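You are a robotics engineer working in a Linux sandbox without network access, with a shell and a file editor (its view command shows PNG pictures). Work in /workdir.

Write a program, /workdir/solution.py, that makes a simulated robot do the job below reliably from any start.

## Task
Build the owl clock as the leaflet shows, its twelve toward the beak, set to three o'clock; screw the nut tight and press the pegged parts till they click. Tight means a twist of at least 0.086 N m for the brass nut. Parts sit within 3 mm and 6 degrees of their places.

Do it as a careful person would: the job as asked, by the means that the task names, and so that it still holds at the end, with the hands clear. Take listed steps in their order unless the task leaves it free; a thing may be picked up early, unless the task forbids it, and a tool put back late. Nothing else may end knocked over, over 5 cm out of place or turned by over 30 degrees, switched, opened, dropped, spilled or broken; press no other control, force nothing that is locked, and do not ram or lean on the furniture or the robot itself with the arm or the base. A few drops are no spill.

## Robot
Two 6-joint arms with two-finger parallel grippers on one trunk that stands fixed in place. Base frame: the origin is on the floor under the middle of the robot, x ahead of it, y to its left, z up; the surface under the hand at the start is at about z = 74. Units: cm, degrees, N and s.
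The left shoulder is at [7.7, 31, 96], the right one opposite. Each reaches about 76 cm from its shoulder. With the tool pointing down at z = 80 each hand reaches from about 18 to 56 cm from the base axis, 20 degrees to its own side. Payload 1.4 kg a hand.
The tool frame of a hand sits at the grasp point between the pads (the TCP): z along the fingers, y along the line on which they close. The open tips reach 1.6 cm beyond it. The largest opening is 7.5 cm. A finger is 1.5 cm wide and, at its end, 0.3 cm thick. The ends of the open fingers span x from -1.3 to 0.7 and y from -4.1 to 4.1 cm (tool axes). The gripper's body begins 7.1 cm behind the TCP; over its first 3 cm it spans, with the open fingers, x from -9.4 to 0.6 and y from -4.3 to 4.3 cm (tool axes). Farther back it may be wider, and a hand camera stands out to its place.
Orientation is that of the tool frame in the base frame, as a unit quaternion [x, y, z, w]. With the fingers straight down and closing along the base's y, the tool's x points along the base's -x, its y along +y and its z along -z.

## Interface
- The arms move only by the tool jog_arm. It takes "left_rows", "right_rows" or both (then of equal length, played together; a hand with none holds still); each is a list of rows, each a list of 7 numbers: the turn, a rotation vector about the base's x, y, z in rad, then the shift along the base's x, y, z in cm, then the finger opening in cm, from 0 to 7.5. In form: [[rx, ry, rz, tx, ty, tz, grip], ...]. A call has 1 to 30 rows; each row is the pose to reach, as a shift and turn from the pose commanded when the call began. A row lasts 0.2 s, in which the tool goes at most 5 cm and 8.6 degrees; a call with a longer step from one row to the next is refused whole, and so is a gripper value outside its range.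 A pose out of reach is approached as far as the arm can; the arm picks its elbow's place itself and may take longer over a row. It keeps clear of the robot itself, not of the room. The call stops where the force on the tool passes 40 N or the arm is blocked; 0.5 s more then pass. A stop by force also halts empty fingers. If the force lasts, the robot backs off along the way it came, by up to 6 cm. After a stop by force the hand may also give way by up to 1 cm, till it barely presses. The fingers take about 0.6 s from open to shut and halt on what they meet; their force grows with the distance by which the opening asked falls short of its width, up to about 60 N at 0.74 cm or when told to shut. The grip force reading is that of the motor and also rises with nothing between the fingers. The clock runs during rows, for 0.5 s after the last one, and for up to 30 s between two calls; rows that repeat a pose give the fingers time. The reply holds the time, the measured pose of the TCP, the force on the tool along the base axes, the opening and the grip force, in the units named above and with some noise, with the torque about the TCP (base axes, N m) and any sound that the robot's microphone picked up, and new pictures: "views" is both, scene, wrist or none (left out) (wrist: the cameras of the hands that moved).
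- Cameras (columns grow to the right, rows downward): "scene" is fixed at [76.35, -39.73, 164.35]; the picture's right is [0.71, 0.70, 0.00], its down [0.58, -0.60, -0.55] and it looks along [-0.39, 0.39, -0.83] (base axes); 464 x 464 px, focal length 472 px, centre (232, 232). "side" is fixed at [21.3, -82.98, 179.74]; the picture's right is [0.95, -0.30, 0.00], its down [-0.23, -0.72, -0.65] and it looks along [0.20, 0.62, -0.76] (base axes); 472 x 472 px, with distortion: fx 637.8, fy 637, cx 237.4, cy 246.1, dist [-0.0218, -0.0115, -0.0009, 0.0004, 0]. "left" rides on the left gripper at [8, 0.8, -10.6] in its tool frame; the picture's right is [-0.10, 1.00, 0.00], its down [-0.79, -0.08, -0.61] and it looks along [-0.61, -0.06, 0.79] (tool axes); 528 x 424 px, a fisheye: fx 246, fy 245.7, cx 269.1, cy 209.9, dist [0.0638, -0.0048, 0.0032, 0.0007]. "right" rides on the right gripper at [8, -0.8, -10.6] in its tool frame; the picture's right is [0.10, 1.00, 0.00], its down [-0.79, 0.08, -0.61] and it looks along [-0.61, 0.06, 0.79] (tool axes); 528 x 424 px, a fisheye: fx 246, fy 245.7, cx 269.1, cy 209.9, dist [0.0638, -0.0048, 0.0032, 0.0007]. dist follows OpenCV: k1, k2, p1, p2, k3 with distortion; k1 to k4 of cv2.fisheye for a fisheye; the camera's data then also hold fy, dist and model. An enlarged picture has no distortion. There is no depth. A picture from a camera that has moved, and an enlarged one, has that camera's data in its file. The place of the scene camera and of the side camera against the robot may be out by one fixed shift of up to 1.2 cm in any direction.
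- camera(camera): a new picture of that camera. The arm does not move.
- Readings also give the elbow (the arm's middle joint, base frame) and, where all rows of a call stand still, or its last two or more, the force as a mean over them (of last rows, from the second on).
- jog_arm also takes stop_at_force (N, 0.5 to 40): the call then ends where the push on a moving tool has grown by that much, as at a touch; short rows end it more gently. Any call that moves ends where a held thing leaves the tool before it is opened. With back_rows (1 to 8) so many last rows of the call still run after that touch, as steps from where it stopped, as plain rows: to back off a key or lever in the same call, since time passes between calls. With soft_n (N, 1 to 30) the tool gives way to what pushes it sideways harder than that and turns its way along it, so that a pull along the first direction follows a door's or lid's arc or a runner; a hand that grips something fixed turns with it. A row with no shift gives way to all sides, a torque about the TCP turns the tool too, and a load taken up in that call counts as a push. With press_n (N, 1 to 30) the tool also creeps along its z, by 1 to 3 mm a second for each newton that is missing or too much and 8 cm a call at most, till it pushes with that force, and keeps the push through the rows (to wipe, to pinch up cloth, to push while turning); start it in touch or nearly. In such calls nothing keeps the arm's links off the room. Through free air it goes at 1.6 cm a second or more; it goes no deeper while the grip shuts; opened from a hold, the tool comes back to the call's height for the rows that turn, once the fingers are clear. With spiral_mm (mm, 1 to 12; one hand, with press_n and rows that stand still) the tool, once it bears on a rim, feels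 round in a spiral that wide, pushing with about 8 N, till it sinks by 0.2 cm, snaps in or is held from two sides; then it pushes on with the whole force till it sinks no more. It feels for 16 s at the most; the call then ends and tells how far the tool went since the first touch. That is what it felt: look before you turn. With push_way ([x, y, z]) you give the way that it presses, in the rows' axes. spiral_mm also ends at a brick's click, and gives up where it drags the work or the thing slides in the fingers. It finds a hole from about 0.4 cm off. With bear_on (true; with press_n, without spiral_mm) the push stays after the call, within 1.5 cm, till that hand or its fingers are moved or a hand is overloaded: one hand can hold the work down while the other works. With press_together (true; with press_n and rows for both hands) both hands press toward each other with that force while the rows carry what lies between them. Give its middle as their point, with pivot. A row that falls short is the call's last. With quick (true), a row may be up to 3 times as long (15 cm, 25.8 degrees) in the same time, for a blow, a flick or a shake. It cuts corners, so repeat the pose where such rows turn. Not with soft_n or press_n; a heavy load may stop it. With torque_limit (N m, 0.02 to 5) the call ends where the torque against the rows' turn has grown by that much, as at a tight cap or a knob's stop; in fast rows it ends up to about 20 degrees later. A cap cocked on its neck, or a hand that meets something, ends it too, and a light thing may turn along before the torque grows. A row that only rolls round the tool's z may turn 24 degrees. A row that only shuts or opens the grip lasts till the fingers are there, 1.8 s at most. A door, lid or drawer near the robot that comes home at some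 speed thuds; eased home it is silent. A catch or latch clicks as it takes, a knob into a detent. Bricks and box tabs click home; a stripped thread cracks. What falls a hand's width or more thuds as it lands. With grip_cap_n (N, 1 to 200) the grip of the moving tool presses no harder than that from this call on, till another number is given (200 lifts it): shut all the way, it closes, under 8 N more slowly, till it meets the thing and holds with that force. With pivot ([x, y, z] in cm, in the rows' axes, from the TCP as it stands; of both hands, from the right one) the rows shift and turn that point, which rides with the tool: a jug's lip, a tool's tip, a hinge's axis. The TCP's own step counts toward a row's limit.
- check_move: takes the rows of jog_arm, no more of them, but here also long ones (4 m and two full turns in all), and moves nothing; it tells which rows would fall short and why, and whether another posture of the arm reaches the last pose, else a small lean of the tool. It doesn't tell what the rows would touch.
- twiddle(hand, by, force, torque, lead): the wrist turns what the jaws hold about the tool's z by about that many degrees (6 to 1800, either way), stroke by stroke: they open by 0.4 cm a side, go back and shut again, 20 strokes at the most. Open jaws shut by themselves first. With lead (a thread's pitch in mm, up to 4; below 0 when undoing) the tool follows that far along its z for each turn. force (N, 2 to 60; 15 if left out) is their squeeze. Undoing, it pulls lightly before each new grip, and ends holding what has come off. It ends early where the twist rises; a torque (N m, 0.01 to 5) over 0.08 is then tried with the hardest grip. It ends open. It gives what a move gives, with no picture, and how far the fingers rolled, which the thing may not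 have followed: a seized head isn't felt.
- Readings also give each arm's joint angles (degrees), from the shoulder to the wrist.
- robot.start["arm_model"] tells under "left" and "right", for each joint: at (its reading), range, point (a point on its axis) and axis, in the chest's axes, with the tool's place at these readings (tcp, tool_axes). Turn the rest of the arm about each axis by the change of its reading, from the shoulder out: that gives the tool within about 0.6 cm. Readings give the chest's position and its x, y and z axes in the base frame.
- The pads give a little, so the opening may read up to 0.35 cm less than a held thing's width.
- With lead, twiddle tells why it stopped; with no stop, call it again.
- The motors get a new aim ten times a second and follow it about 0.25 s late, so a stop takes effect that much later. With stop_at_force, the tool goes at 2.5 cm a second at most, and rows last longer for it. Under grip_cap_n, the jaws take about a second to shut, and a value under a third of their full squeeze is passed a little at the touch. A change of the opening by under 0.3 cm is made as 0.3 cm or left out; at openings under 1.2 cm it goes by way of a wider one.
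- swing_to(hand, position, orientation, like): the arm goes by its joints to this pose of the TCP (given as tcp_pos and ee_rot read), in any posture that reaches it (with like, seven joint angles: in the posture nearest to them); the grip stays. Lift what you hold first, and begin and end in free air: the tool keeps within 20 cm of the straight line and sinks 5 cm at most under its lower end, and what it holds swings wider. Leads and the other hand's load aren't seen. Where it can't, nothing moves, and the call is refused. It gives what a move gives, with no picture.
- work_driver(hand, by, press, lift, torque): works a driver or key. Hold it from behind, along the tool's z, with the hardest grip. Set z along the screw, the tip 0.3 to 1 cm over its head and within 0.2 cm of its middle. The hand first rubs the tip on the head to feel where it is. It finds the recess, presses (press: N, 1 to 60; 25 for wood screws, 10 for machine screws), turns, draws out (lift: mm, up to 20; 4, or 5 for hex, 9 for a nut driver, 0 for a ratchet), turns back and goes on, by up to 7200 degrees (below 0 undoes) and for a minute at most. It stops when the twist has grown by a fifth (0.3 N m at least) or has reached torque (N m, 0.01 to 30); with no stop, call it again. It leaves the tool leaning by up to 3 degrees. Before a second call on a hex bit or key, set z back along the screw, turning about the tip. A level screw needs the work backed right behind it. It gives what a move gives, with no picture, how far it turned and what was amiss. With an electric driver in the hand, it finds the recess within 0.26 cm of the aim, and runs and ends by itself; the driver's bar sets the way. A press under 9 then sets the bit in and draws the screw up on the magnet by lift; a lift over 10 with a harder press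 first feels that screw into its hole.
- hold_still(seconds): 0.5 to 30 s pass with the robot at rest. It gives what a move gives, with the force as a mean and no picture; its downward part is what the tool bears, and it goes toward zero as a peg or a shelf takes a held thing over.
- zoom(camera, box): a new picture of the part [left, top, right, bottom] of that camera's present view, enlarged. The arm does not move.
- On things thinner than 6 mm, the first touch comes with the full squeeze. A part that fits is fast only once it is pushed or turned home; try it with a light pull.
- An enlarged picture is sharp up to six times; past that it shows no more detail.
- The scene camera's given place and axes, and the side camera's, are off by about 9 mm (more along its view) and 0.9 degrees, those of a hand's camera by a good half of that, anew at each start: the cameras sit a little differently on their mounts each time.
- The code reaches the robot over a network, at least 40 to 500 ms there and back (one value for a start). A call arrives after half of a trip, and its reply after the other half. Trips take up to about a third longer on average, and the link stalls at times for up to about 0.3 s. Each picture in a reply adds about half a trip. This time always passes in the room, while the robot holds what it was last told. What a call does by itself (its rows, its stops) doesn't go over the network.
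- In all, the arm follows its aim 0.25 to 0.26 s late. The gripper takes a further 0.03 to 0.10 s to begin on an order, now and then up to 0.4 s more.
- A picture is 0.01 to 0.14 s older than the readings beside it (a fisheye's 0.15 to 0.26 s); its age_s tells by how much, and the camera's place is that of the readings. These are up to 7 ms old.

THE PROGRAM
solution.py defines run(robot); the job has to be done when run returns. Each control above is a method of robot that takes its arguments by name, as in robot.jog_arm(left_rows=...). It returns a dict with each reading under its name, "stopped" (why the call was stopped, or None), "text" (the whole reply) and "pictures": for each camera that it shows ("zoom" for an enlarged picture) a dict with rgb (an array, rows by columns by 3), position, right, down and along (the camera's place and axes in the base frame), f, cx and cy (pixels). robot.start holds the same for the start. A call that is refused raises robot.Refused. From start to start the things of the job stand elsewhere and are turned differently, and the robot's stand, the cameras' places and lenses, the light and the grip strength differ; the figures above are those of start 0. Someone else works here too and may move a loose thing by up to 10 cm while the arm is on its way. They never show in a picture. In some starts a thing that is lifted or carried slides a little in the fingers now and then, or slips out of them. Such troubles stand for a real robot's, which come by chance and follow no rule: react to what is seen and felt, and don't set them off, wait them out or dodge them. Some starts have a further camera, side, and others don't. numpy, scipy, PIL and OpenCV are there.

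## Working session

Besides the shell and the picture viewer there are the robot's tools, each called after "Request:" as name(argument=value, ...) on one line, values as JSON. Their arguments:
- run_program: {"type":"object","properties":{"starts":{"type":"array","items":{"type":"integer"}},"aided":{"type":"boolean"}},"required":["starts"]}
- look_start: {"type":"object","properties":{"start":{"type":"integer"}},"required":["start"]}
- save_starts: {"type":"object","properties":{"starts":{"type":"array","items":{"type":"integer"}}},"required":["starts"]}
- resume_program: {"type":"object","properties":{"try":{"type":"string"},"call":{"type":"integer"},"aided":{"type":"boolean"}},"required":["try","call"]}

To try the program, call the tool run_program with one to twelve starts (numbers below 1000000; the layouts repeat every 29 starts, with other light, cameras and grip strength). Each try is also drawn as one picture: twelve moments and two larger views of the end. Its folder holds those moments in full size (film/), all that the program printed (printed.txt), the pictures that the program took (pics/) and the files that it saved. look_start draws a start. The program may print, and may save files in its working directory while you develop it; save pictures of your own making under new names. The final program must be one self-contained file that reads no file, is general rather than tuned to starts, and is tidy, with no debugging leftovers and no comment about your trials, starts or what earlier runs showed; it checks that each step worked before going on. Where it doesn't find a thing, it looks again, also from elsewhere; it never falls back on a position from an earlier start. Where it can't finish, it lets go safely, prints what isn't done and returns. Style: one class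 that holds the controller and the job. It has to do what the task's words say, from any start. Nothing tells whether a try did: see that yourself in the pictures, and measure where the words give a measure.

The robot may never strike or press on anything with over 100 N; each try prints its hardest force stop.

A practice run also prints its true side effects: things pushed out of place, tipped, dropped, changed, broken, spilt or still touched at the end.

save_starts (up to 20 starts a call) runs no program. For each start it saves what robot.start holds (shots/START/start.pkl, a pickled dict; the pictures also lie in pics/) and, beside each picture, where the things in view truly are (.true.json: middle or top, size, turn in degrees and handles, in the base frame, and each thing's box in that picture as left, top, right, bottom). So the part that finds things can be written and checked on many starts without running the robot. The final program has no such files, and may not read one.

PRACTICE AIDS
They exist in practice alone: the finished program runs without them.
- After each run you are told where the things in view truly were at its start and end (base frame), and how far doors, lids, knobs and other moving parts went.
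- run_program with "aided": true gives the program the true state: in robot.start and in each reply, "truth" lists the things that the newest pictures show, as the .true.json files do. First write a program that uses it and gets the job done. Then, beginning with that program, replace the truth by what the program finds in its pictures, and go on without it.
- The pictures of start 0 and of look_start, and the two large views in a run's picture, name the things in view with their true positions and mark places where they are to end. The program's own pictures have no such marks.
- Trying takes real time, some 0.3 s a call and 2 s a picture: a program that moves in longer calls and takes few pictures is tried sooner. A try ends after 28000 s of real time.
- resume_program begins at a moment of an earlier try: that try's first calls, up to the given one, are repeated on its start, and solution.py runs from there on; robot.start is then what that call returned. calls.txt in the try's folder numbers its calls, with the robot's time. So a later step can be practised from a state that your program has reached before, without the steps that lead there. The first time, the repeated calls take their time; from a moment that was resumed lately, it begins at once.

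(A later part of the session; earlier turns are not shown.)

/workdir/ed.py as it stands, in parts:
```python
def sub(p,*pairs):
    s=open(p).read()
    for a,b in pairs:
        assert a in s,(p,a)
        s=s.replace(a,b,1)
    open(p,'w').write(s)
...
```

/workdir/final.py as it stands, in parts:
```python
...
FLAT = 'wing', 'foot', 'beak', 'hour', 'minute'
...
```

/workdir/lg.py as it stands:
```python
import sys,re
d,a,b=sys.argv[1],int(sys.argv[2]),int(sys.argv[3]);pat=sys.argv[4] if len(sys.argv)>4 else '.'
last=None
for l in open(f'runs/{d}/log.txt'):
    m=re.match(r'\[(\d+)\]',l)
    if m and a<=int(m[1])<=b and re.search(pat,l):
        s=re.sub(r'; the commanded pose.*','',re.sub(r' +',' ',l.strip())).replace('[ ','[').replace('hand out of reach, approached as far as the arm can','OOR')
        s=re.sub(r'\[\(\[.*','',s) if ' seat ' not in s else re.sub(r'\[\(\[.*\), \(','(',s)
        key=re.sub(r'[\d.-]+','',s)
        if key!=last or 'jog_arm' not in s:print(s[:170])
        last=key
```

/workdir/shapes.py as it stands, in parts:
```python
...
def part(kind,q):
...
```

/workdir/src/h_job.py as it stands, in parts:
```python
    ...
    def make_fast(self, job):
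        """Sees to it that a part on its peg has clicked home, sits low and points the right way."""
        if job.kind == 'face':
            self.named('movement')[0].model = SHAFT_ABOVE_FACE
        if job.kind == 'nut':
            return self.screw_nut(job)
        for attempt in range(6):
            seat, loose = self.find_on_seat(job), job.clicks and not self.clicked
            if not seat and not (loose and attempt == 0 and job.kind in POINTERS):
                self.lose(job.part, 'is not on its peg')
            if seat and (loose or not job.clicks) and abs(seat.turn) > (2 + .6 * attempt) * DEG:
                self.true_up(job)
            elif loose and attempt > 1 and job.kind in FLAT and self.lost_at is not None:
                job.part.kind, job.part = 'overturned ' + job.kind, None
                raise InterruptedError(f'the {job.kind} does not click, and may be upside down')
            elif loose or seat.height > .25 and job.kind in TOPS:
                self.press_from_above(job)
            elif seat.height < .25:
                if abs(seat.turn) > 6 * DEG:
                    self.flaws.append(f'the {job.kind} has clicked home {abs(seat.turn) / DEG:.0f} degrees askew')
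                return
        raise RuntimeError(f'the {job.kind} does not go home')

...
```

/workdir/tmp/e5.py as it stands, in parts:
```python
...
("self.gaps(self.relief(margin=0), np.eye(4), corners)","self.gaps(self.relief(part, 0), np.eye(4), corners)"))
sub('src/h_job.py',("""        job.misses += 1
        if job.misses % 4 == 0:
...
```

```bash
cd /workdir; cp -r src tmp/src040; cat > tmp/e1.py <<'EOF'
from ed import sub
sub('src/h_job.py', ("""            elif loose and attempt > 1 and job.kind in FLAT and self.lost_at is not None:
                job.part.kind, job.part = 'overturned ' + job.kind, None
                raise InterruptedError(f'the {job.kind} does not click, and may be upside down')
""", """            elif attempt > 1 and not self.clicked and (loose or seat.height > .25):
                if job.kind in FLAT and self.lost_at is not None:
                    job.part.kind = 'overturned ' + job.kind
                job.part = None
                raise InterruptedError(f'the {job.kind} does not go home, and is taken off again')
"""))
EOF
PYTHONPATH=. python tmp/e1.py; python build.py; cat devsol.py; cp devsol.py solution.py; cat src/f_finding.py
```

```text
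unused globals []
lines 2321 long []
import sys
sys.path.insert(0,'/workdir')
from dev import *
def run(robot):
    j=OwlClockBuilder(tap(robot));instrument(j);j.build();final(j)

    # -------------------------------------------------------------- finding the things

    def viewpoint(self, arm, target, back, height, turn=0., lean=8 * DEG):
        """The pose at a height that stands back from a target, or as near to that as the arm gets."""
        away, heading = target[:2] - arm.shoulder[:2], bearing(arm.shoulder, target) + turn
        for distance in np.arange(max(np.linalg.norm(away) - back, 25), 24, -1.):
            T = upright(*(arm.shoulder[:2] + distance * unit(away)), height, heading, lean)
            if self.room(arm, T) > .3:
                break
        return T

    @staticmethod
    def overviews(arm):
        """Poses from which the arm's half of the table shows: its middle, near, far and far middle part."""
        side = np.sign(arm.shoulder[1])
        views = (33, 10, 99, 20, 22), (27, 32, 99, 0, 20), (47, 32, 97, 0, 28), (46, 12, 96, 20, 26)
        return [upright(x, 10 + side * y, z, -side * yaw * DEG, lean * DEG) for x, y, z, yaw, lean in views]

    def go_to_view(self, arm, view, height=0.):
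        """Takes the hand to a pose from which to look, or as far toward it as the arm gets."""
        with going_on():
            self.travel(arm, view, height)
        self.check_hold(arm)

    def look_at(self, arm, thing, span=0.):
        """Measures a thing in an enlarged picture. A wide search also checks the movement's tab."""
        picture = self.snap(arm, self.bounds(thing, 1 + span))
        fit = self.measure(arm, picture, thing, span)
        if fit and thing.kind == 'movement' and span > 1.5:
            self.mind_tab(arm, picture, thing)
        return fit

    def look_at_board(self, arm):
        """Measures the board from where the hand is, also where it has been moved."""
        picture = self.snap(arm)
        fit = self.board and self.measure(arm, picture, self.board)
        if fit and fit.score > .62:
            return fit
        found = find_board(top_view(picture, self.camera(arm), self.hand_screens(arm)))
        if found is None:
            return fit
        if self.board is None:
            self.board = self.add_thing('board', found)
            self.loosen(self.board, 4)
        log('  board sought', fit and fit.score, six(inverse(self.place(self.board)) @ found))
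        return self.measure(arm, picture, self.board, 1.4, found) or fit

    def seek_board(self, arm):
        """Looks for the board from higher and higher up."""
        views = [self.viewpoint(arm, self.place(self.board)[:3, 3], 6, 91, 0, 16 * DEG)] if self.board else []
        for view in views + self.overviews(arm):
            self.go_to_view(arm, view)
            if self.look_at_board(arm):
                return
        raise RuntimeError('the owl board is not to be seen')

    def calibrate_arm(self, arm):
        """Learns the arm's errors by looking at the board in postures like those of the work."""
        for back, z, turn, lean in ((4, 90, 0, 12), (2, 85, -50, 0), (2, 85, 50, 0), (4, 86, 0, 28),
                                    (4, 84, 95, 0), (4, 84, -95, 0), (8, 81, 10, 8)):
            middle = apply(self.place(self.board), [0, 4, 0])
            self.go_to_view(arm, self.viewpoint(arm, middle, back, z, turn * DEG, lean * DEG))
            if not self.look_at_board(arm):
                self.seek_board(arm)

    def missing(self, kind):
        return sum(job.kind == kind for job in self.steps) > len(self.named(kind))

    def forget(self, part):
        """Gives up the knowledge of a part, but for the place near which to look for it."""
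        self.lost_at = self.place(part)[:3, 3]
        self.things = [thing for thing in self.things if thing is not part]
        for job in self.steps:
            if job.part is part:
                job.part = None

    def scan(self, arm, near=None, radius=16):
        """Looks over the table from where the hand is and takes in the parts that are missing.

        Within a radius of the place near, a part may also lie on or against other things.
        """
        picture = self.snap(arm)
        self.measure(arm, picture, self.board, 1.)
        back, eye = inverse(self.camera(arm)), self.camera(arm)[:3, 3]
        models = dict(board=MODELS['board'][4:], face=FACE_COLOURS)
        known = [(models.get(thing.kind, thing.model), back @ self.place(thing), 0) for thing in self.lying()]
        blobs = find_blobs(top_view(picture, self.camera(arm), self.hand_screens(arm), known))
        for blob in sorted(blobs, key=lambda blob: (not blob.free, np.linalg.norm(blob.middle - eye))):
            stray = near is not None and np.linalg.norm((blob.middle - near)[:2]) < radius
            if not stray:
                blob.kinds = [kind for kind in blob.kinds if blob.free and .55 < blob.area / LOOKS[kind][1] < 1.7]
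            if np.linalg.norm(blob.middle - eye) < 56 and any(map(self.missing, blob.kinds)):
                self.identify(arm, blob, stray)

    def supports(self, eye, point):
        """The heights of the tops that the line of sight to a point on the table passes closely over."""
        heights, disc = self.relief(margin=0), stack(np.vstack([circle(1.6, 14), circle(.8, 6)]), 0)
        levels = [z for z in np.unique(heights).tolist()
                  if (np.abs(self.gaps(heights, flat(*sighted(eye, point, z), z), disc)) < .02).mean() > .2]
        return levels or [TABLE]

    def fit_kind(self, arm, picture, blob, span, kind, z, tilts=None):
        """Fits a kind of part to a blob, as lying level at a height or tilted about so from it, and rates the fit."""
        camera, screens, model, level = self.camera(arm), self.hand_screens(arm), MODELS[kind], tilts is None
        tilted = pose(turn=(0, 0, 0) if level else (*tilts, 0))
        middle = z + .7 * model[0].radius * np.linalg.norm(tilted[2, :2])
        guess = inverse(camera) @ flat(*sighted(camera[:3, 3], blob.middle, middle), middle) @ tilted
        turns = np.zeros(1) if kind in ROUND else np.arange(0, 360, 8) * DEG
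        spread = np.r_[.5, .5, (.2, .01, .01) if level else (.5, .15, .15), 1e-3 if kind in ROUND else .15]
        fits = []
        for sector in turns.reshape(5 if kind in FALLEN and kind not in ROUND else 1, -1):
            fit = Record(pose=guess @ flat(*-middle_of(model)))
            for leeway in (span,) if level else (span, .3):
                start = search_plane(picture, model, fit.pose, leeway, sector, screens)
                fit = fit_edges(picture, model, start, np.diag(spread ** 2), screens, None, NEAR if level else FAR)
            sunk = max(0, TABLE - apply(camera @ fit.pose, model[0].corners)[:, 2].min())
            merit = fit.score + (.14 - .15 * abs(fit.step[2]) if level else -.3 * sunk)
            if kind in FALLEN:
                merit += .3 * fit.good[fit.edges.body > 0].sum() / 16 - .12
            fits.append(Record(merit=merit, score=fit.score, kind=kind, z=z, level=level, place=camera @ fit.pose))
            note('  kind', kind, z, tilts, fit.score, merit, six(camera @ fit.pose))
        return max(fits, key=lambda fit: fit.merit)

    def identify(self, arm, blob, stray):
        """Takes an enlarged picture of a blob and adds the part whose model fits it best."""
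        def fit_as(*hypothesis):
            return self.fit_kind(arm, picture, blob, 1.4 + stray, *hypothesis)

        picture = self.snap(arm, blob.middle + stack(circle(np.sqrt(blob.area) * .7 + 2 + 2 * stray), 0))
        levels, wanted = self.supports(self.camera(arm)[:3, 3], blob.middle), [*filter(self.missing, blob.kinds)]
        fallen = [kind for kind in FALLEN if own_kind(kind) in wanted and self.lost_at is not None]
        fits = [fit_as(kind, z) for kind in blob.kinds + fallen for z in levels]
        if stray:
            fits += [fit_as(kind, levels[0] + rise, (0, 0)) for kind in blob.kinds for rise in (.5, 1.6)]
        if stray and max(fit.score for fit in fits) < .8:
            fits += [fit_as(kind, levels[0], tilts) for kind in wanted for tilts in STEEP_TILTS]
        best = max(fits, key=lambda fit: fit.merit)
        kind, found = own_kind(best.kind), best.place
        log('blob', blob.middle[:2], round(blob.area, 1), stray, best.kind, best.score, best.level, np.array(levels), six(found))
        if (best.score < .6 or not self.missing(kind)
                or any(np.linalg.norm((self.place(other) - found)[:2, 3]) < 2.3 for other in self.named(kind))):
            return
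        x, y, _ = apply(inverse(self.place(self.board)), found[:3, 3])
        on_board = min((plate.planes @ [x, y, .6, 1]).max() for plate in self.board.model[:4]) < 0
        sure = best.level and len(levels) == 1
        place = flat(*found[:2, 3], best.z if sure else max(TABLE, found[2, 3]), yaw_of(found))
        part = self.add_thing(best.kind, place, self.board if on_board else None)
        if not sure:
            self.tilt(part, found)
        if not self.measure(arm, picture, part, .4):
            self.things.pop()
        elif kind == 'movement':
            self.mind_tab(arm, picture, part)

    def survey(self):
        """Calibrates each arm and camera, and finds the board and the parts."""
        for arm in self.arms[::-1]:
            views = self.overviews(arm)
            self.go_to_view(arm, views[0], 90)
            self.calibrate_camera(arm)
            if not self.look_at_board(arm):
                self.seek_board(arm)
            self.calibrate_arm(arm)
            for view in views[1:3]:
                self.go_to_view(arm, view)
                self.scan(arm)
        for kind in LOOKS:
            self.seek(kind)

    def seek(self, kind, near=None):
        """Looks for the missing parts of a kind: round the place near if given, then everywhere."""
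        views = []
        if near is not None:
            views = [(self.working, self.viewpoint(self.working, near, back, z, turn * DEG, lean * DEG))
                     for back, z, turn, lean in ((6, 92, 0, 12), (14, 94, 25, 24), (0, 90, -30, 16))]
        for arm in sorted(self.arms, key=lambda arm: arm is not self.working):
            views += [(arm, view) for view in self.overviews(arm)[::-1]]
        looks = [(arm, view, near, 16) for arm, view in views]
        looks += [(arm, flat(2, 5, -4) @ view @ spin(2, 15 * DEG), self.place(self.board)[:3, 3], 60)
                  for arm, view in views[:-9:-1]]
        for arm, view, middle, radius in looks:
            if not self.missing(kind):
                return
            arm.grip = 7.5
            self.go_to_view(arm, view)
            self.scan(arm, middle, radius)
        if self.missing(kind):
            raise RuntimeError(f'no {kind} is to be seen')
```

Request:
run_program(starts=[58,59,60,61,62,63,64,65], aided=true)

```text
start 58: the program ran to its end; ended at 1492 s after 795 calls; force stops 0; side effects: none; picture: runs/041_start58/film.png
truly, at the start (base frame, cm): owl board middle [42.3, 11.5, 75.4], turned -82.0 degrees; clock face middle [35.6, 58.2, 74.7], turned -36.0 degrees; eye disc middle [43.1, -7.9, 74.4], turned 108.0 degrees; eye disc middle [34.0, -17.5, 74.4], turned -165.0 degrees; clock movement middle [32.5, 40.9, 76.6], turned -1.0 degrees; brass nut middle [41.3, 44.9, 74.4], turned 159.0 degrees; hour hand middle [64.0, 26.0, 74.4], turned -113.0 degrees; minute hand middle [41.4, 31.7, 74.4], turned 53.0 degrees; centre cap middle [53.8, 44.8, 74.5], turned -7.0 degrees; owl wing middle [54.6, -8.1, 74.4], turned -112.0 degrees; owl pupil middle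 [64.0, -11.4, 74.7], turned 104.0 degrees; owl foot middle [60.0, -19.7, 74.5], turned 34.0 degrees; owl wing middle [46.9, -17.6, 74.4], turned -60.0 degrees; owl pupil middle [63.0, 5.2, 74.7], turned -121.0 degrees; owl foot middle [53.1, -27.2, 74.5], turned -144.0 degrees; owl beak middle [38.1, -36.2, 74.6], turned 2.0 degrees
truly, at the end (base frame, cm): owl board middle [42.2, 11.5, 75.4], turned -82.0 degrees; clock face middle [38.3, 10.9, 77.5], turned -82.0 degrees; eye disc middle [50.2, 9.0, 75.7], turned 157.0 degrees; eye disc middle [49.2, 16.2, 75.7], turned 171.0 degrees; clock movement middle [39.0, 11.1, 77.8], turned -82.0 degrees; brass nut middle [38.3, 11.0, 77.6], turned -133.0 degrees; hour hand middle [38.5, 9.6, 78.5], turned -82.0 degrees; minute hand middle [40.4, 11.3, 79.4], turned -82.0 degrees; centre cap middle [38.3, 11.0, 80.4], turned 138.0 degrees; owl wing middle [37.0, 19.7, 75.7], turned -82.0 degrees; owl pupil middle [49.2, 16.1, 76.8], turned -22.0 degrees; owl foot middle [29.5, 13.2, 75.7], turned -82.0 degrees; owl wing middle [39.4, 2.2, 75.7], turned -82.0 degrees; owl pupil middle [50.2, 9.0, 76.8], turned -69.0 degrees; owl foot middle [30.4, 6.4, 75.7], turned -82.0 degrees; owl beak middle [46.0, 12.1, 75.8], turned -82.0 degrees
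[792] The owl clock is built.
[795] END {'wing': [[1.2, 0.0], [1.2, 0.0]], 'foot': [[1.2, 0.0], [1.2, 0.0]], 'beak': [[1.2, 0.0]], 'eye': [[1.2, -121.0], [1.2, -107.0]], 'pupil': [[2.1, 60.0], [2.1, 13.0]], 'movement': [[1.2, 0.0]], 'face': [[2.8, 0.0]], 'nut': [[3.2, -51.0]], 'hour': [[4.1, -90.0]], 'minute': [[5.0, 0.0]], 'cap': [[5.8, -140.0]]}

start 59: the program ran to its end; ended at 1722 s after 821 calls; force stops 0; side effects: none; picture: runs/041_start59/film.png
truly, at the start (base frame, cm): owl board middle [53.4, 12.1, 75.4], turned -84.0 degrees; clock face middle [53.0, 42.1, 74.7], turned -84.0 degrees; eye disc middle [66.6, -9.4, 74.4], turned 117.0 degrees; eye disc middle [49.1, -7.2, 74.4], turned -80.0 degrees; clock movement middle [41.2, 49.8, 76.6], turned 17.0 degrees; brass nut middle [38.2, 37.0, 74.4], turned -80.0 degrees; hour hand middle [50.1, 56.3, 74.4], turned 164.0 degrees; minute hand middle [70.0, 33.4, 74.4], turned 103.0 degrees; centre cap middle [30.7, 43.0, 74.5], turned 28.0 degrees; owl wing middle [39.3, -15.0, 74.4], turned 170.0 degrees; owl pupil middle [47.8, -17.6, 74.7], turned 21.0 degrees; owl foot middle [48.8, -35.2, 74.5], turned 152.0 degrees; owl wing middle [37.3, -31.6, 74.4], turned -86.0 degrees; owl pupil middle [32.3, -17.6, 74.7], turned 38.0 degrees; owl foot middle [57.3, -6.5, 74.5], turned -89.0 degrees; owl beak middle [54.4, -28.7, 74.6], turned 134.0 degrees
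truly, at the end (base frame, cm): owl board middle [53.3, 12.1, 75.4], turned -84.0 degrees; clock face middle [49.5, 11.7, 77.5], turned -84.0 degrees; eye disc middle [60.5, 16.4, 75.7], turned 160.0 degrees; eye disc middle [61.2, 9.3, 75.7], turned -110.0 degrees; clock movement middle [50.1, 11.7, 77.8], turned -83.0 degrees; brass nut middle [49.4, 11.6, 77.6], turned -175.0 degrees; hour hand middle [49.6, 10.3, 78.5], turned -82.0 degrees; minute hand middle [51.5, 11.9, 79.4], turned -84.0 degrees; centre cap middle [49.4, 11.6, 80.4], turned -100.0 degrees; owl wing middle [48.3, 20.4, 75.7], turned -84.0 degrees; owl pupil middle [60.4, 16.5, 76.8], turned 70.0 degrees; owl foot middle [41.4, 7.3, 75.7], turned -84.0 degrees; owl wing middle [50.3, 2.9, 75.7], turned -84.0 degrees; owl pupil middle [61.2, 9.3, 76.8], turned 119.0 degrees; owl foot middle [40.6, 14.1, 75.7], turned -83.0 degrees; owl beak middle [57.1, 12.5, 75.8], turned -84.0 degrees
[818] The owl clock is built.
[821] END {'wing': [[1.2, 0.0], [1.2, 0.0]], 'foot': [[1.2, 0.0], [1.2, 1.0]], 'beak': [[1.2, 0.0]], 'eye': [[1.2, -116.0], [1.2, -26.0]], 'pupil': [[2.1, 154.0], [2.1, -157.0]], 'movement': [[1.2, 1.0]], 'face': [[2.8, 0.0]], 'nut': [[3.2, -91.0]], 'hour': [[4.1, -88.0]], 'minute': [[5.0, 0.0]], 'cap': [[5.8, -16.0]]}

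start 60: the program ran to its end; ended at 2016 s after 899 calls; force stops 0; side effects: none; picture: runs/041_start60/film.png
truly, at the start (base frame, cm): owl board middle [44.6, 10.7, 75.4], turned -90.0 degrees; clock face middle [46.5, 35.2, 74.7], turned -169.0 degrees; eye disc middle [53.2, -16.5, 74.4], turned 174.0 degrees; eye disc middle [46.2, -40.2, 74.4], turned -65.0 degrees; clock movement middle [33.9, 38.2, 76.6], turned 6.0 degrees; brass nut middle [54.5, 57.1, 74.4], turned 178.0 degrees; hour hand middle [24.6, 33.9, 74.4], turned 145.0 degrees; minute hand middle [34.4, 50.6, 74.4], turned 57.0 degrees; centre cap middle [64.2, 32.6, 74.5], turned -149.0 degrees; owl wing middle [31.7, -9.6, 74.4], turned 10.0 degrees; owl pupil middle [39.1, -10.3, 74.7], turned 116.0 degrees; owl foot middle [25.6, -7.4, 74.5], turned -96.0 degrees; owl wing middle [45.0, -19.6, 74.4], turned 26.0 degrees; owl pupil middle [29.7, -18.5, 74.7], turned 135.0 degrees; owl foot middle [46.5, -30.8, 74.5], turned -92.0 degrees; owl beak middle [36.1, -23.9, 74.6], turned 16.0 degrees
truly, at the end (base frame, cm): owl board middle [44.7, 10.7, 75.4], turned -90.0 degrees; clock face middle [40.8, 10.7, 77.5], turned -90.0 degrees; eye disc middle [52.2, 7.1, 75.7], turned -126.0 degrees; eye disc middle [52.3, 14.3, 75.7], turned 174.0 degrees; clock movement middle [41.4, 10.8, 77.8], turned -90.0 degrees; brass nut middle [40.7, 10.8, 77.6], turned 89.0 degrees; hour hand middle [40.7, 9.4, 78.5], turned -90.0 degrees; minute hand middle [42.8, 10.7, 79.4], turned -91.0 degrees; centre cap middle [40.7, 10.8, 80.4], turned 48.0 degrees; owl wing middle [40.6, 2.0, 75.7], turned -90.0 degrees; owl pupil middle [52.2, 7.1, 76.8], turned 117.0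 degrees; owl foot middle [32.3, 14.2, 75.7], turned -91.0 degrees; owl wing middle [40.7, 19.6, 75.7], turned -90.0 degrees; owl pupil middle [52.2, 14.3, 76.8], turned 105.0 degrees; owl foot middle [32.2, 7.4, 75.7], turned -91.0 degrees; owl beak middle [48.5, 10.7, 75.8], turned -90.0 degrees
[454] Setback: the pupil has not gone onto its peg.
[842] Setback: the cap has slid in the fingers.
[897] The owl clock is built.
[899] END {'wing': [[1.2, 0.0], [1.2, 0.0]], 'foot': [[1.2, -1.0], [1.2, -1.0]], 'beak': [[1.2, 0.0]], 'eye': [[1.2, -36.0], [1.2, -96.0]], 'pupil': [[2.1, -153.0], [2.1, -165.0]], 'movement': [[1.2, 0.0]], 'face': [[2.8, 0.0]], 'nut': [[3.2, 179.0]], 'hour': [[4.1, -90.0]], 'minute': [[5.0, -1.0]], 'cap': [[5.8, 138.0]]}

start 61: the program ran to its end; ended at 1723 s after 814 calls; force stops 0; side effects: none; picture: runs/041_start61/film.png
truly, at the start (base frame, cm): owl board middle [46.1, 14.0, 75.4], turned -93.0 degrees; clock face middle [55.1, 37.3, 74.7], turned -147.0 degrees; eye disc middle [38.5, -3.3, 74.4], turned 13.0 degrees; eye disc middle [47.4, -25.0, 74.4], turned 5.0 degrees; clock movement middle [30.4, 33.2, 76.6], turned 173.0 degrees; brass nut middle [43.5, 59.1, 74.4], turned 165.0 degrees; hour hand middle [30.2, 44.3, 74.4], turned -51.0 degrees; minute hand middle [40.3, 51.2, 74.4], turned -22.0 degrees; centre cap middle [35.7, 56.0, 74.5], turned -58.0 degrees; owl wing middle [53.7, -5.2, 74.4], turned -52.0 degrees; owl pupil middle [27.5, -3.7, 74.7], turned -138.0 degrees; owl foot middle [41.8, -18.2, 74.5], turned 15.0 degrees; owl wing middle [60.2, -27.9, 74.4], turned 49.0 degrees; owl pupil middle [34.9, -22.6, 74.7], turned 70.0 degrees; owl foot middle [47.7, -34.5, 74.5], turned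 -110.0 degrees; owl beak middle [27.8, 1.7, 74.6], turned -6.0 degrees
truly, at the end (base frame, cm): owl board middle [46.3, 14.0, 75.4], turned -93.0 degrees; clock face middle [42.4, 14.2, 77.5], turned -93.0 degrees; eye disc middle [53.7, 9.9, 75.7], turned 100.0 degrees; eye disc middle [54.0, 17.1, 75.7], turned -136.0 degrees; clock movement middle [43.1, 14.2, 77.8], turned -93.0 degrees; brass nut middle [42.4, 14.2, 77.6], turned 130.0 degrees; hour hand middle [42.3, 12.8, 78.5], turned -93.0 degrees; minute hand middle [44.5, 14.1, 79.4], turned -93.0 degrees; centre cap middle [42.4, 14.2, 80.4], turned -151.0 degrees; owl wing middle [41.8, 5.4, 75.7], turned -93.0 degrees; owl pupil middle [53.7, 10.0, 76.8], turned -176.0 degrees; owl foot middle [34.1, 18.1, 75.7], turned -93.0 degrees; owl wing middle [42.8, 23.0, 75.7], turned -93.0 degrees; owl pupil middle [54.1, 17.1, 76.8], turned -38.0 degrees; owl foot middle [33.8, 11.3, 75.7], turned -93.0 degrees; owl beak middle [50.2, 13.8, 75.8], turned -93.0 degrees
[812] The owl clock is built.
[814] END {'wing': [[1.2, 0.0], [1.2, 0.0]], 'foot': [[1.2, 0.0], [1.2, 0.0]], 'beak': [[1.2, 0.0]], 'eye': [[1.2, -167.0], [1.2, -43.0]], 'pupil': [[2.1, -83.0], [2.1, 55.0]], 'movement': [[1.2, 0.0]], 'face': [[2.8, 0.0]], 'nut': [[3.2, -137.0]], 'hour': [[4.1, -90.0]], 'minute': [[5.0, 0.0]], 'cap': [[5.8, -58.0]]}

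start 62: the program ran to its end; ended at 1510 s after 828 calls; force stops 0; side effects: none; picture: runs/041_start62/film.png
truly, at the start (base frame, cm): owl board middle [57.4, 9.4, 75.4], turned 1.0 degrees; clock face middle [57.7, 41.2, 74.7], turned -102.0 degrees; eye disc middle [58.2, -37.5, 74.4], turned 53.0 degrees; eye disc middle [41.3, -15.4, 74.4], turned 40.0 degrees; clock movement middle [39.5, 60.3, 76.6], turned -166.0 degrees; brass nut middle [45.3, 37.1, 74.4], turned -137.0 degrees; hour hand middle [39.2, 40.3, 74.4], turned 57.0 degrees; minute hand middle [54.6, 27.4, 74.4], turned -81.0 degrees; centre cap middle [42.2, 23.6, 74.5], turned -87.0 degrees; owl wing middle [67.9, -27.7, 74.4], turned 27.0 degrees; owl pupil middle [61.4, -13.6, 74.7], turned 146.0 degrees; owl foot middle [39.2, -30.9, 74.5], turned 99.0 degrees; owl wing middle [52.5, -12.5, 74.4], turned 107.0 degrees; owl pupil middle [41.7, -25.6, 74.7], turned 70.0 degrees; owl foot middle [55.6, -29.7, 74.5], turned 67.0 degrees; owl beak middle [33.2, -29.8, 74.6], turned -30.0 degrees
truly, at the end (base frame, cm): owl board middle [53.4, 8.7, 75.4], turned -21.0 degrees; clock face middle [52.0, 5.0, 77.5], turned -20.0 degrees; eye disc middle [52.7, 17.1, 75.7], turned -176.0 degrees; eye disc middle [59.4, 14.5, 75.7], turned 80.0 degrees; clock movement middle [52.2, 5.7, 77.8], turned -21.0 degrees; brass nut middle [51.9, 5.0, 77.6], turned 172.0 degrees; hour hand middle [53.2, 4.6, 78.5], turned -21.0 degrees; minute hand middle [52.7, 7.0, 79.4], turned -21.0 degrees; centre cap middle [51.9, 5.0, 80.4], turned -92.0 degrees; owl wing middle [43.7, 8.1, 75.7], turned -21.0 degrees; owl pupil middle [52.7, 17.1, 76.8], turned 82.0 degrees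; owl foot middle [52.1, -4.1, 75.7], turned -21.0 degrees; owl wing middle [60.1, 1.8, 75.7], turned -21.0 degrees; owl pupil middle [59.4, 14.5, 76.8], turned 111.0 degrees; owl foot middle [45.7, -1.6, 75.7], turned -21.0 degrees; owl beak middle [54.7, 12.3, 75.8], turned -21.0 degrees
[826] The owl clock is built.
[828] END {'wing': [[1.2, 0.0], [1.2, 0.0]], 'foot': [[1.2, 0.0], [1.2, 0.0]], 'beak': [[1.2, 0.0]], 'eye': [[1.2, -155.0], [1.2, 101.0]], 'pupil': [[2.1, 103.0], [2.1, 132.0]], 'movement': [[1.2, 0.0]], 'face': [[2.8, 1.0]], 'nut': [[3.2, -167.0]], 'hour': [[4.1, -90.0]], 'minute': [[5.0, 0.0]], 'cap': [[5.8, -71.0]]}

start 63: the program ran to its end; ended at 1649 s after 862 calls; force stops 0; side effects: none; picture: runs/041_start63/film.png
truly, at the start (base frame, cm): owl board middle [43.2, 20.2, 75.4], turned -91.0 degrees; clock face middle [44.3, 42.8, 74.7], turned -74.0 degrees; eye disc middle [29.8, -11.9, 74.4], turned 67.0 degrees; eye disc middle [55.3, -7.3, 74.4], turned -86.0 degrees; clock movement middle [56.1, 64.8, 76.6], turned 111.0 degrees; brass nut middle [55.1, 48.3, 74.4], turned -47.0 degrees; hour hand middle [30.9, 62.0, 74.4], turned 72.0 degrees; minute hand middle [30.7, 38.1, 74.4], turned 125.0 degrees; centre cap middle [57.6, 43.0, 74.5], turned -112.0 degrees; owl wing middle [57.3, 1.1, 74.4], turned -104.0 degrees; owl pupil middle [38.9, 3.0, 74.7], turned -124.0 degrees; owl foot middle [41.0, -16.9, 74.5], turned -48.0 degrees; owl wing middle [66.2, -6.5, 74.4], turned 94.0 degrees; owl pupil middle [47.1, -7.4, 74.7], turned 140.0 degrees; owl foot middle [35.5, -28.2, 74.5], turned 114.0 degrees; owl beak middle [32.2, 0.0, 74.6], turned 85.0 degrees
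truly, at the end (base frame, cm): owl board middle [44.0, 20.0, 75.4], turned -91.0 degrees; clock face middle [40.1, 20.1, 77.5], turned -91.0 degrees; eye disc middle [51.4, 16.3, 75.7], turned 95.0 degrees; eye disc middle [51.6, 23.5, 75.7], turned -43.0 degrees; clock movement middle [40.7, 20.1, 77.8], turned -91.0 degrees; brass nut middle [40.0, 20.1, 77.6], turned 80.0 degrees; hour hand middle [40.0, 18.7, 78.5], turned -91.0 degrees; minute hand middle [42.1, 20.0, 79.4], turned -91.0 degrees; centre cap middle [40.0, 20.1, 80.4], turned 143.0 degrees; owl wing middle [39.8, 11.3, 75.7], turned -90.0 degrees; owl pupil middle [51.5, 16.3, 76.8], turned 145.0 degrees; owl foot middle [31.6, 23.6, 75.7], turned -91.0 degrees; owl wing middle [40.0, 28.9, 75.7], turned -91.0 degrees; owl pupil middle [51.6, 23.5, 76.8], turned -176.0 degrees; owl foot middle [31.5, 16.8, 75.7], turned -92.0 degrees; owl beak middle [47.8, 20.0, 75.8], turned -91.0 degrees
[148] Setback: the wing is not where it was.
[860] The owl clock is built.
[862] END {'wing': [[1.2, 1.0], [1.2, 0.0]], 'foot': [[1.2, 0.0], [1.2, -1.0]], 'beak': [[1.2, 0.0]], 'eye': [[1.2, -174.0], [1.2, 48.0]], 'pupil': [[2.1, -124.0], [2.1, -85.0]], 'movement': [[1.2, 0.0]], 'face': [[2.8, 0.0]], 'nut': [[3.2, 171.0]], 'hour': [[4.1, -90.0]], 'minute': [[5.0, 0.0]], 'cap': [[5.8, -126.0]]}

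start 64: the program ran to its end; ended at 1817 s after 936 calls; force stops 0; side effects: none; picture: runs/041_start64/film.png
truly, at the start (base frame, cm): owl board middle [46.5, 8.4, 75.4], turned -84.0 degrees; clock face middle [54.6, 34.9, 74.7], turned -174.0 degrees; eye disc middle [37.2, -33.6, 74.4], turned -153.0 degrees; eye disc middle [50.5, -21.1, 74.4], turned 118.0 degrees; clock movement middle [41.1, 34.2, 76.6], turned 90.0 degrees; brass nut middle [36.2, 45.1, 74.4], turned -20.0 degrees; hour hand middle [49.1, 62.1, 74.4], turned 155.0 degrees; minute hand middle [39.7, 27.2, 74.4], turned -138.0 degrees; centre cap middle [54.2, 44.2, 74.5], turned -47.0 degrees; owl wing middle [49.8, -12.6, 74.4], turned -97.0 degrees; owl pupil middle [52.3, -31.1, 74.7], turned -90.0 degrees; owl foot middle [59.9, -11.8, 74.5], turned 91.0 degrees; owl wing middle [66.2, -23.2, 74.4], turned -180.0 degrees; owl pupil middle [65.2, -4.9, 74.7], turned -17.0 degrees; owl foot middle [36.6, -22.6, 74.5], turned -71.0 degrees; owl beak middle [38.2, -8.5, 74.6], turned 28.0 degrees
truly, at the end (base frame, cm): owl board middle [46.3, 11.4, 75.4], turned -85.0 degrees; clock face middle [42.4, 11.1, 77.5], turned -85.0 degrees; eye disc middle [53.5, 15.7, 75.7], turned -100.0 degrees; eye disc middle [54.2, 8.5, 75.7], turned 168.0 degrees; clock movement middle [43.1, 11.1, 77.8], turned -84.0 degrees; brass nut middle [42.4, 11.0, 77.6], turned -131.0 degrees; hour hand middle [42.5, 9.7, 78.5], turned -84.0 degrees; minute hand middle [44.5, 11.2, 79.4], turned -85.0 degrees; centre cap middle [42.4, 11.0, 80.4], turned -92.0 degrees; owl wing middle [43.1, 2.2, 75.7], turned -84.0 degrees; owl pupil middle [54.2, 8.5, 76.8], turned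 -57.0 degrees; owl foot middle [33.7, 13.6, 75.7], turned -84.0 degrees; owl wing middle [41.5, 19.7, 75.7], turned -84.0 degrees; owl pupil middle [53.5, 15.7, 76.8], turned 64.0 degrees; owl foot middle [34.3, 6.8, 75.7], turned -85.0 degrees; owl beak middle [50.1, 11.7, 75.8], turned -84.0 degrees
[838] Setback: the cap has slid in the fingers.
[881] Setback: the cap has slid in the fingers.
[934] The owl clock is built.
[936] END {'wing': [[1.2, 1.0], [1.2, 1.0]], 'foot': [[1.2, 1.0], [1.2, 0.0]], 'beak': [[1.2, 1.0]], 'eye': [[1.2, -15.0], [1.2, -107.0]], 'pupil': [[2.1, 28.0], [2.1, 149.0]], 'movement': [[1.2, 1.0]], 'face': [[2.8, 0.0]], 'nut': [[3.2, -46.0]], 'hour': [[4.1, -89.0]], 'minute': [[5.0, 0.0]], 'cap': [[5.8, -7.0]]}

start 65: the program ran to its end; ended at 1799 s after 896 calls; force stops 0; side effects: none; picture: runs/041_start65/film.png
truly, at the start (base frame, cm): owl board middle [50.3, 19.3, 75.4], turned -88.0 degrees; clock face middle [55.3, 41.6, 74.7], turned -82.0 degrees; eye disc middle [55.7, -21.6, 74.4], turned 69.0 degrees; eye disc middle [60.9, -2.5, 74.4], turned 81.0 degrees; clock movement middle [42.3, 38.8, 76.6], turned -18.0 degrees; brass nut middle [67.1, 61.1, 74.4], turned -57.0 degrees; hour hand middle [52.3, 53.8, 74.4], turned 11.0 degrees; minute hand middle [68.9, 36.6, 74.4], turned -169.0 degrees; centre cap middle [68.2, 27.9, 74.5], turned 69.0 degrees; owl wing middle [47.1, 2.1, 74.4], turned 93.0 degrees; owl pupil middle [54.9, -2.9, 74.7], turned -10.0 degrees; owl foot middle [57.2, -11.3, 74.5], turned -21.0 degrees; owl wing middle [38.9, -21.9, 74.4], turned 122.0 degrees; owl pupil middle [47.8, -17.0, 74.7], turned -148.0 degrees; owl foot middle [31.6, -3.5, 74.5], turned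 -155.0 degrees; owl beak middle [46.2, -3.9, 74.6], turned -56.0 degrees
truly, at the end (base frame, cm): owl board middle [50.1, 19.5, 75.4], turned -89.0 degrees; clock face middle [46.2, 19.3, 77.5], turned -88.0 degrees; eye disc middle [57.7, 16.0, 75.7], turned 56.0 degrees; eye disc middle [57.5, 23.2, 75.7], turned -98.0 degrees; clock movement middle [46.8, 19.4, 77.8], turned -89.0 degrees; brass nut middle [46.1, 19.4, 77.6], turned -111.0 degrees; hour hand middle [46.1, 18.0, 78.5], turned -89.0 degrees; minute hand middle [48.2, 19.4, 79.4], turned -89.0 degrees; centre cap middle [46.1, 19.4, 80.4], turned -168.0 degrees; owl wing middle [46.2, 10.6, 75.7], turned -89.0 degrees; owl pupil middle [57.5, 23.2, 76.8], turned 158.0 degrees; owl foot middle [37.6, 22.6, 75.7], turned -88.0 degrees; owl wing middle [45.8, 28.2, 75.7], turned -89.0 degrees; owl pupil middle [57.7, 16.0, 76.8], turned -87.0 degrees; owl foot middle [37.7, 15.8, 75.7], turned -88.0 degrees; owl beak middle [53.9, 19.5, 75.8], turned -89.0 degrees
[847] Setback: the cap has slid in the fingers.
[894] The owl clock is built.
[896] END {'wing': [[1.2, 0.0], [1.2, 0.0]], 'foot': [[1.2, 1.0], [1.2, 1.0]], 'beak': [[1.2, 0.0]], 'eye': [[1.2, 145.0], [1.2, -9.0]], 'pupil': [[2.1, -113.0], [2.1, 2.0]], 'movement': [[1.2, 0.0]], 'face': [[2.8, 1.0]], 'nut': [[3.2, -22.0]], 'hour': [[4.1, -90.0]], 'minute': [[5.0, 0.0]], 'cap': [[5.8, -79.0]]}
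```

```bash
cd /workdir; for d in runs/041_start*; do echo "== $d"; grep -E " dip " $d/log.txt | awk '{k=$3; if($4==0){if(n)printf "%s:%d ", last, n; n=0} n++; last=k} END{printf "%s:%d\n", last, n}'; grep -E " turned " $d/log.txt | tail -7 | awk '{printf "(%s %s %s %s) ", $3,$4,$5,$6} END{print ""}';  done
```

```text
== runs/041_start58
wing:1 wing:1 foot:1 foot:1 beak:1 eye:2 eye:1 pupil:1 pupil:1 movement:1 face:1 nut:1 hour:1 minute:1 cap:6
(0.24 -219.88 0.09 0) (0.19 -219.94 0.09 0) (0.14 -219.92 0.1 0) (0.07 -219.88 0.19 0) (0.06 -15.0 0.16 0) (0.06 -15.0 0.36 1) (0.06 -5.0 0.35 2) 
== runs/041_start59
wing:1 wing:1 foot:2 foot:1 beak:1 eye:1 eye:2 pupil:1 pupil:1 movement:1 face:1 nut:1 hour:1 minute:1 cap:8
(0.13 -219.91 0.09 0) (0.07 -149.06 0.17 0) (0.07 -15.0 0.34 1) (0.07 -5.0 0.18 0) (0.06 -15.0 0.17 0) (0.06 -15.0 0.29 1) (0.06 -5.0 0.24 2) 
== runs/041_start60
wing:1 wing:1 foot:1 foot:1 beak:1 eye:2 eye:2 pupil:5 pupil:1 pupil:1 movement:2 face:1 nut:1 hour:1 minute:2 cap:3
(0.24 -219.98 0.11 0) (0.21 -219.78 0.07 0) (0.19 -219.78 0.08 0) (0.14 -219.79 0.1 0) (0.07 -219.93 0.42 1) (0.06 -15.0 0.41 1) (0.06 -5.0 0.4 2) 
== runs/041_start61
wing:1 wing:1 foot:1 foot:2 beak:1 eye:1 eye:2 pupil:3 pupil:3 movement:1 face:1 nut:1 hour:1 minute:2 cap:3
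(0.18 -219.94 0.09 0) (0.13 -219.85 0.08 0) (0.07 -165.23 0.07 0) (0.07 -15.0 0.04 0) (0.06 -15.0 0.08 0) (0.06 -15.0 0.19 1) (0.06 -5.0 0.2 2) 
== runs/041_start62
wing:1 wing:1 foot:1 foot:1 beak:1 eye:1 eye:1 pupil:1 pupil:1 movement:2 face:1 nut:1 hour:1 minute:2 cap:3
(0.06 -15.0 0.07 0) (0.06 -15.0 0.08 0) (0.06 -15.0 0.09 0) (0.05 -15.0 0.1 0) (0.05 -15.0 0.11 0) (0.04 -15.0 0.2 1) (0.04 -5.0 0.21 2) 
== runs/041_start63
wing:1 wing:1 foot:2 foot:4 beak:1 eye:2 eye:1 pupil:2 pupil:1 movement:2 face:1 nut:1 hour:1 minute:6 cap:1
(0.27 -220.14 0.09 0) (0.23 -220.26 0.08 0) (0.21 -220.07 0.08 0) (0.18 -220.22 0.08 0) (0.13 -219.98 0.11 0) (0.07 -163.98 0.35 1) (0.07 -5.0 0.26 2) 
== runs/041_start64
wing:1 wing:1 foot:1 foot:2 beak:1 eye:2 eye:1 pupil:1 pupil:1 movement:1 face:1 nut:1 hour:1 minute:1 cap:2 cap:2 cap:3
(0.27 -219.97 0.12 0) (0.22 -219.95 0.05 0) (0.19 -220.05 0.11 0) (0.18 -220.11 0.07 0) (0.14 -220.03 0.08 0) (0.07 -205.41 0.41 1) (0.07 -5.0 0.34 2) 
== runs/041_start65
wing:1 wing:1 foot:2 foot:1 beak:1 eye:1 eye:1 pupil:2 pupil:3 movement:2 face:1 nut:1 hour:1 minute:1 cap:2
(0.25 -219.92 0.08 0) (0.22 -220.05 0.08 0) (0.21 -220.09 0.08 0) (0.19 -219.86 0.08 0) (0.09 -220.12 0.34 1) (0.07 -23.34 0.33 1) (0.07 -5.0 0.33 2) 
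```

```bash
cd /workdir; python lg.py 041_start64 795 936 | cut -c1-170; python lg.py 041_start60 425 480 | cut -c1-170
```

```text
[799] dip minute 0 2 [0.05 -0.01] 0 0.49
[800] slid [-0.02 -0.05 -0.05]
[802] push 5 [0.6 0.2 8.3] 80.69
[803] push 9 [2.9 -1.7 14.6] 80.65
[804] jog_arm None | heard: snap
[804] push 13 [0.9 1.3 16.8] 80.46
[809] seat minute 0.97 [-0.02 0.01 0.15 -0.04 -0.37 -0.11] -0.03 [([0.04, -0.03, 5.0, 0.0], 0)]
[809] DONE 13 minute 
[809] CHECKPOINT step13
[809] plan cap left 8.0 0.1 [54.57 44.88 0. ] False
[816] gripping at [-0.01 0.01 0.06 -0.1 0.08 0.12]
[818] gap 1.2 1.29 0.1
[820] lifted [0. 0.11 0.1 -0.14 -0.11 0. ] [0. 0.11 0.11 -0.63 -0.08 0. ] [(0.87, 34)]
[823] surprise hour 31.9 0.51 18 [0.04 -0.16 0.01 0.06 0.02 -1.13]
[829] dip cap 0 1 [0.02 0.04] 0 0.05
[832] surprise hour 84.93 0.55 21 [-0.23 -0.22 0.03 0.06 0.06 -1.03]
[835] dip cap 1 1 [-0.05 -0.02] 0 0.07
[838] SLID cap [-0.27 -0.01 0.32 -0.11 7.96 0. ] 0.78 0.93
[838] PRINT Setback: the cap has slid in the fingers.
[848] blob [50.24 23.67] 1.6 True cap 1.0 True [74.] [50.33 23.64 73.81 -0.01 0.14 -0. ]
[848] plan cap left 8.0 0.09 [50.22 23.66 -0. ] False
[856] gripping at [-0.1 -0.06 0.08 0.09 -0.31 0.22]
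[858] gap 1.2 1.29 0.12
[860] lifted [-0.13 -0.03 0.07 -0.12 0.29 0.15] [-0.15 -0.04 0.09 0.18 -0.36 0.15] [(0.88, 36)]
[872] dip cap 0 4 [-0.02 -0.02] 0 0.08
[878] dip cap 1 1 [0.1 -0.01] 0 0.07
[881] SLID cap [-0.27 -0. 0.32 0.15 7.42 -0.02] 0.78 0.91
[881] PRINT Setback: the cap has slid in the fingers.
[891] blob [50.28 24.06] 1.6 True cap 1.0 True [74.] [50.42 24. 73.8 0.07 0.14 -0. ]
[891] plan cap left 8.0 0.09 [50.3 24.02 0. ] False
[896] gripping at [0.06 -0.18 0.05 0.15 0.2 -0.16]
[898] gap 1.2 1.29 -0.03
[900] lifted [0.03 -0. 0.06 -0.05 -0.19 -0.15] [0.01 0. 0.09 0.04 -0.74 -0.15] [(0.9, 35)]
[912] dip cap 0 4 [0.04 -0.02] 0 0.08
[920] dip cap 1 3 [-0.03 0.01] 0 0.06
[924] dip cap 2 0 [-0.09 -0.04] 0 0.35
[926] push 5 [2.3 -1. 8.6] 81.46
[927] push 9 [1.7 -0.3 12.2] 81.41
[928] push 13 [0.6 0.2 17.7] 81.36
[929] jog_arm None | heard: snap
[929] push 17 [1.5 -0.8 21.9] 81.19
[934] seat cap 0.95 [-0.02 0.04 0.08 -0.27 0.08 -0. ] -0.03 [([0.06, 0.03, 5.8, -7.0], 0)]
[934] DONE 14 cap 
[934] CHECKPOINT step14
[934] PRINT The owl clock is built.
[936] PRINT END {'wing': [[1.2, 1.0], [1.2, 1.0]], 'foot': [[1.2, 1.0], [1.2, 0.0]], 'beak': [[1.2, 1.0]], 'eye': [[1.2, -15.0], [1.2, -107.0]], 'pupil': [[2.1, 28.0], [2
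[431] dip pupil 2 3 [-0.14 -0.01] 0 0.08
[437] dip pupil 3 1 [0.23 -0.01] 0 0.12
[444] dip pupil 4 1 [-0.07 0.08] 0 0.42
[446] push 5 [0.4 0.8 10.4] 78.08
[447] push 9 [-3.2 1.6 13.3] 77.99
[448] push 13 [-4.4 2.4 16.7] 77.9
[449] push 17 [0.6 0. 20.7] 77.83
[450] push 21 [1.8 -1.1 24.6] 77.64
[451] push 25 [2.7 -0.3 28. ] 77.28
[454] on peg? pupil (0.9, 242) 0.26 0.1 0.3
[454] PRINT Setback: the pupil has not gone onto its peg.
[465] blob [42.06 -4.25] 5.8 True pupil 0.91 True [74.] [42.13 -4.27 73.89 0.15 0.09 0. ]
[465] plan pupil left 0.0 0.84 [42.08 -4.23 0. ] False
[470] gripping at [-0.03 0.05 -0.05 -0.23 -0.2 -0.03]
[472] gap 2.25 2.39 0.02
[474] lifted [0.01 0.01 0.12 -0.03 -0.04 0.13] [0. 0. 0.11 0.23 -0.22 0.13] [(1.0, 43)]
```

```bash
cd /workdir; grep -l crack runs/*/log.txt | head; for d in runs/0{30,32,34,36,38,40,41}_start*; do grep -E " turned " $d/log.txt | awk '{h[NR]=$3;a[NR]=$4;t[NR]=$5;f[NR]=$6} END{if(NR){n=NR; while(n>1 && t[n-1]>0.15) n--; m=0; for(i=1;i<=NR;i++) if(t[i]>m)m=t[i]; printf "prev h %s, hit h %s ang %d peak %s last %s | ", h[n-1],h[n],a[n],m,t[NR]; if(1)print ""}}'; done | sort -k6 | column -c 200
```

```text
bash: column: command not found
```

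```bash
cd /workdir; for d in runs/0{30,32,34,36,38,40,41}_start*; do grep -E " turned " $d/log.txt | awk '{h[NR]=$3;a[NR]=$4;t[NR]=$5;f[NR]=$6} END{if(NR){n=NR; while(n>1 && t[n-1]>0.15) n--; m=0; for(i=1;i<=NR;i++) if(t[i]>m)m=t[i]; printf "%s>%s a%d pk%s l%s\n", h[n-1],h[n],a[n],m,t[NR]}}'; done | sort -t'>' -k2 | paste - - -
```

```text
0.02>0.01 a-15 pk0.22 l0.22	0.01>0.01 a-15 pk0.38 l0.38	0.02>0.01 a-15 pk0.4 l0.4
0.02>0.02 a-15 pk0.3 l0.3	0.02>0.02 a-15 pk0.39 l0.39	0.02>0.02 a-15 pk0.4 l0.4
0.03>0.03 a-15 pk0.28 l0.28	0.03>0.03 a-15 pk0.32 l0.32	0.03>0.03 a-15 pk0.33 l0.33
0.03>0.03 a-15 pk0.39 l0.39	0.05>0.04 a-15 pk0.21 l0.21	0.04>0.04 a-15 pk0.43 l0.43
0.05>0.05 a-15 pk0.22 l0.22	0.05>0.05 a-15 pk0.3 l0.28	0.05>0.05 a-15 pk0.38 l0.38
0.06>0.06 a-14 pk0.38 l0.38	0.06>0.06 a-15 pk0.2 l0.2	0.13>0.07 a-149 pk0.34 l0.24
0.07>0.07 a-15 pk0.35 l0.35	0.07>0.07 a-15 pk0.37 l0.37	0.07>0.07 a-15 pk0.42 l0.38
0.07>0.07 a-15 pk0.48 l0.42	0.13>0.07 a-163 pk0.35 l0.26	0.14>0.07 a-186 pk0.34 l0.34
0.13>0.07 a-205 pk0.38 l0.38	0.14>0.07 a-205 pk0.41 l0.34	0.14>0.07 a-219 pk0.36 l0.35
0.14>0.07 a-219 pk0.42 l0.4	0.16>0.08 a-220 pk0.43 l0.35	0.19>0.09 a-220 pk0.34 l0.33
```

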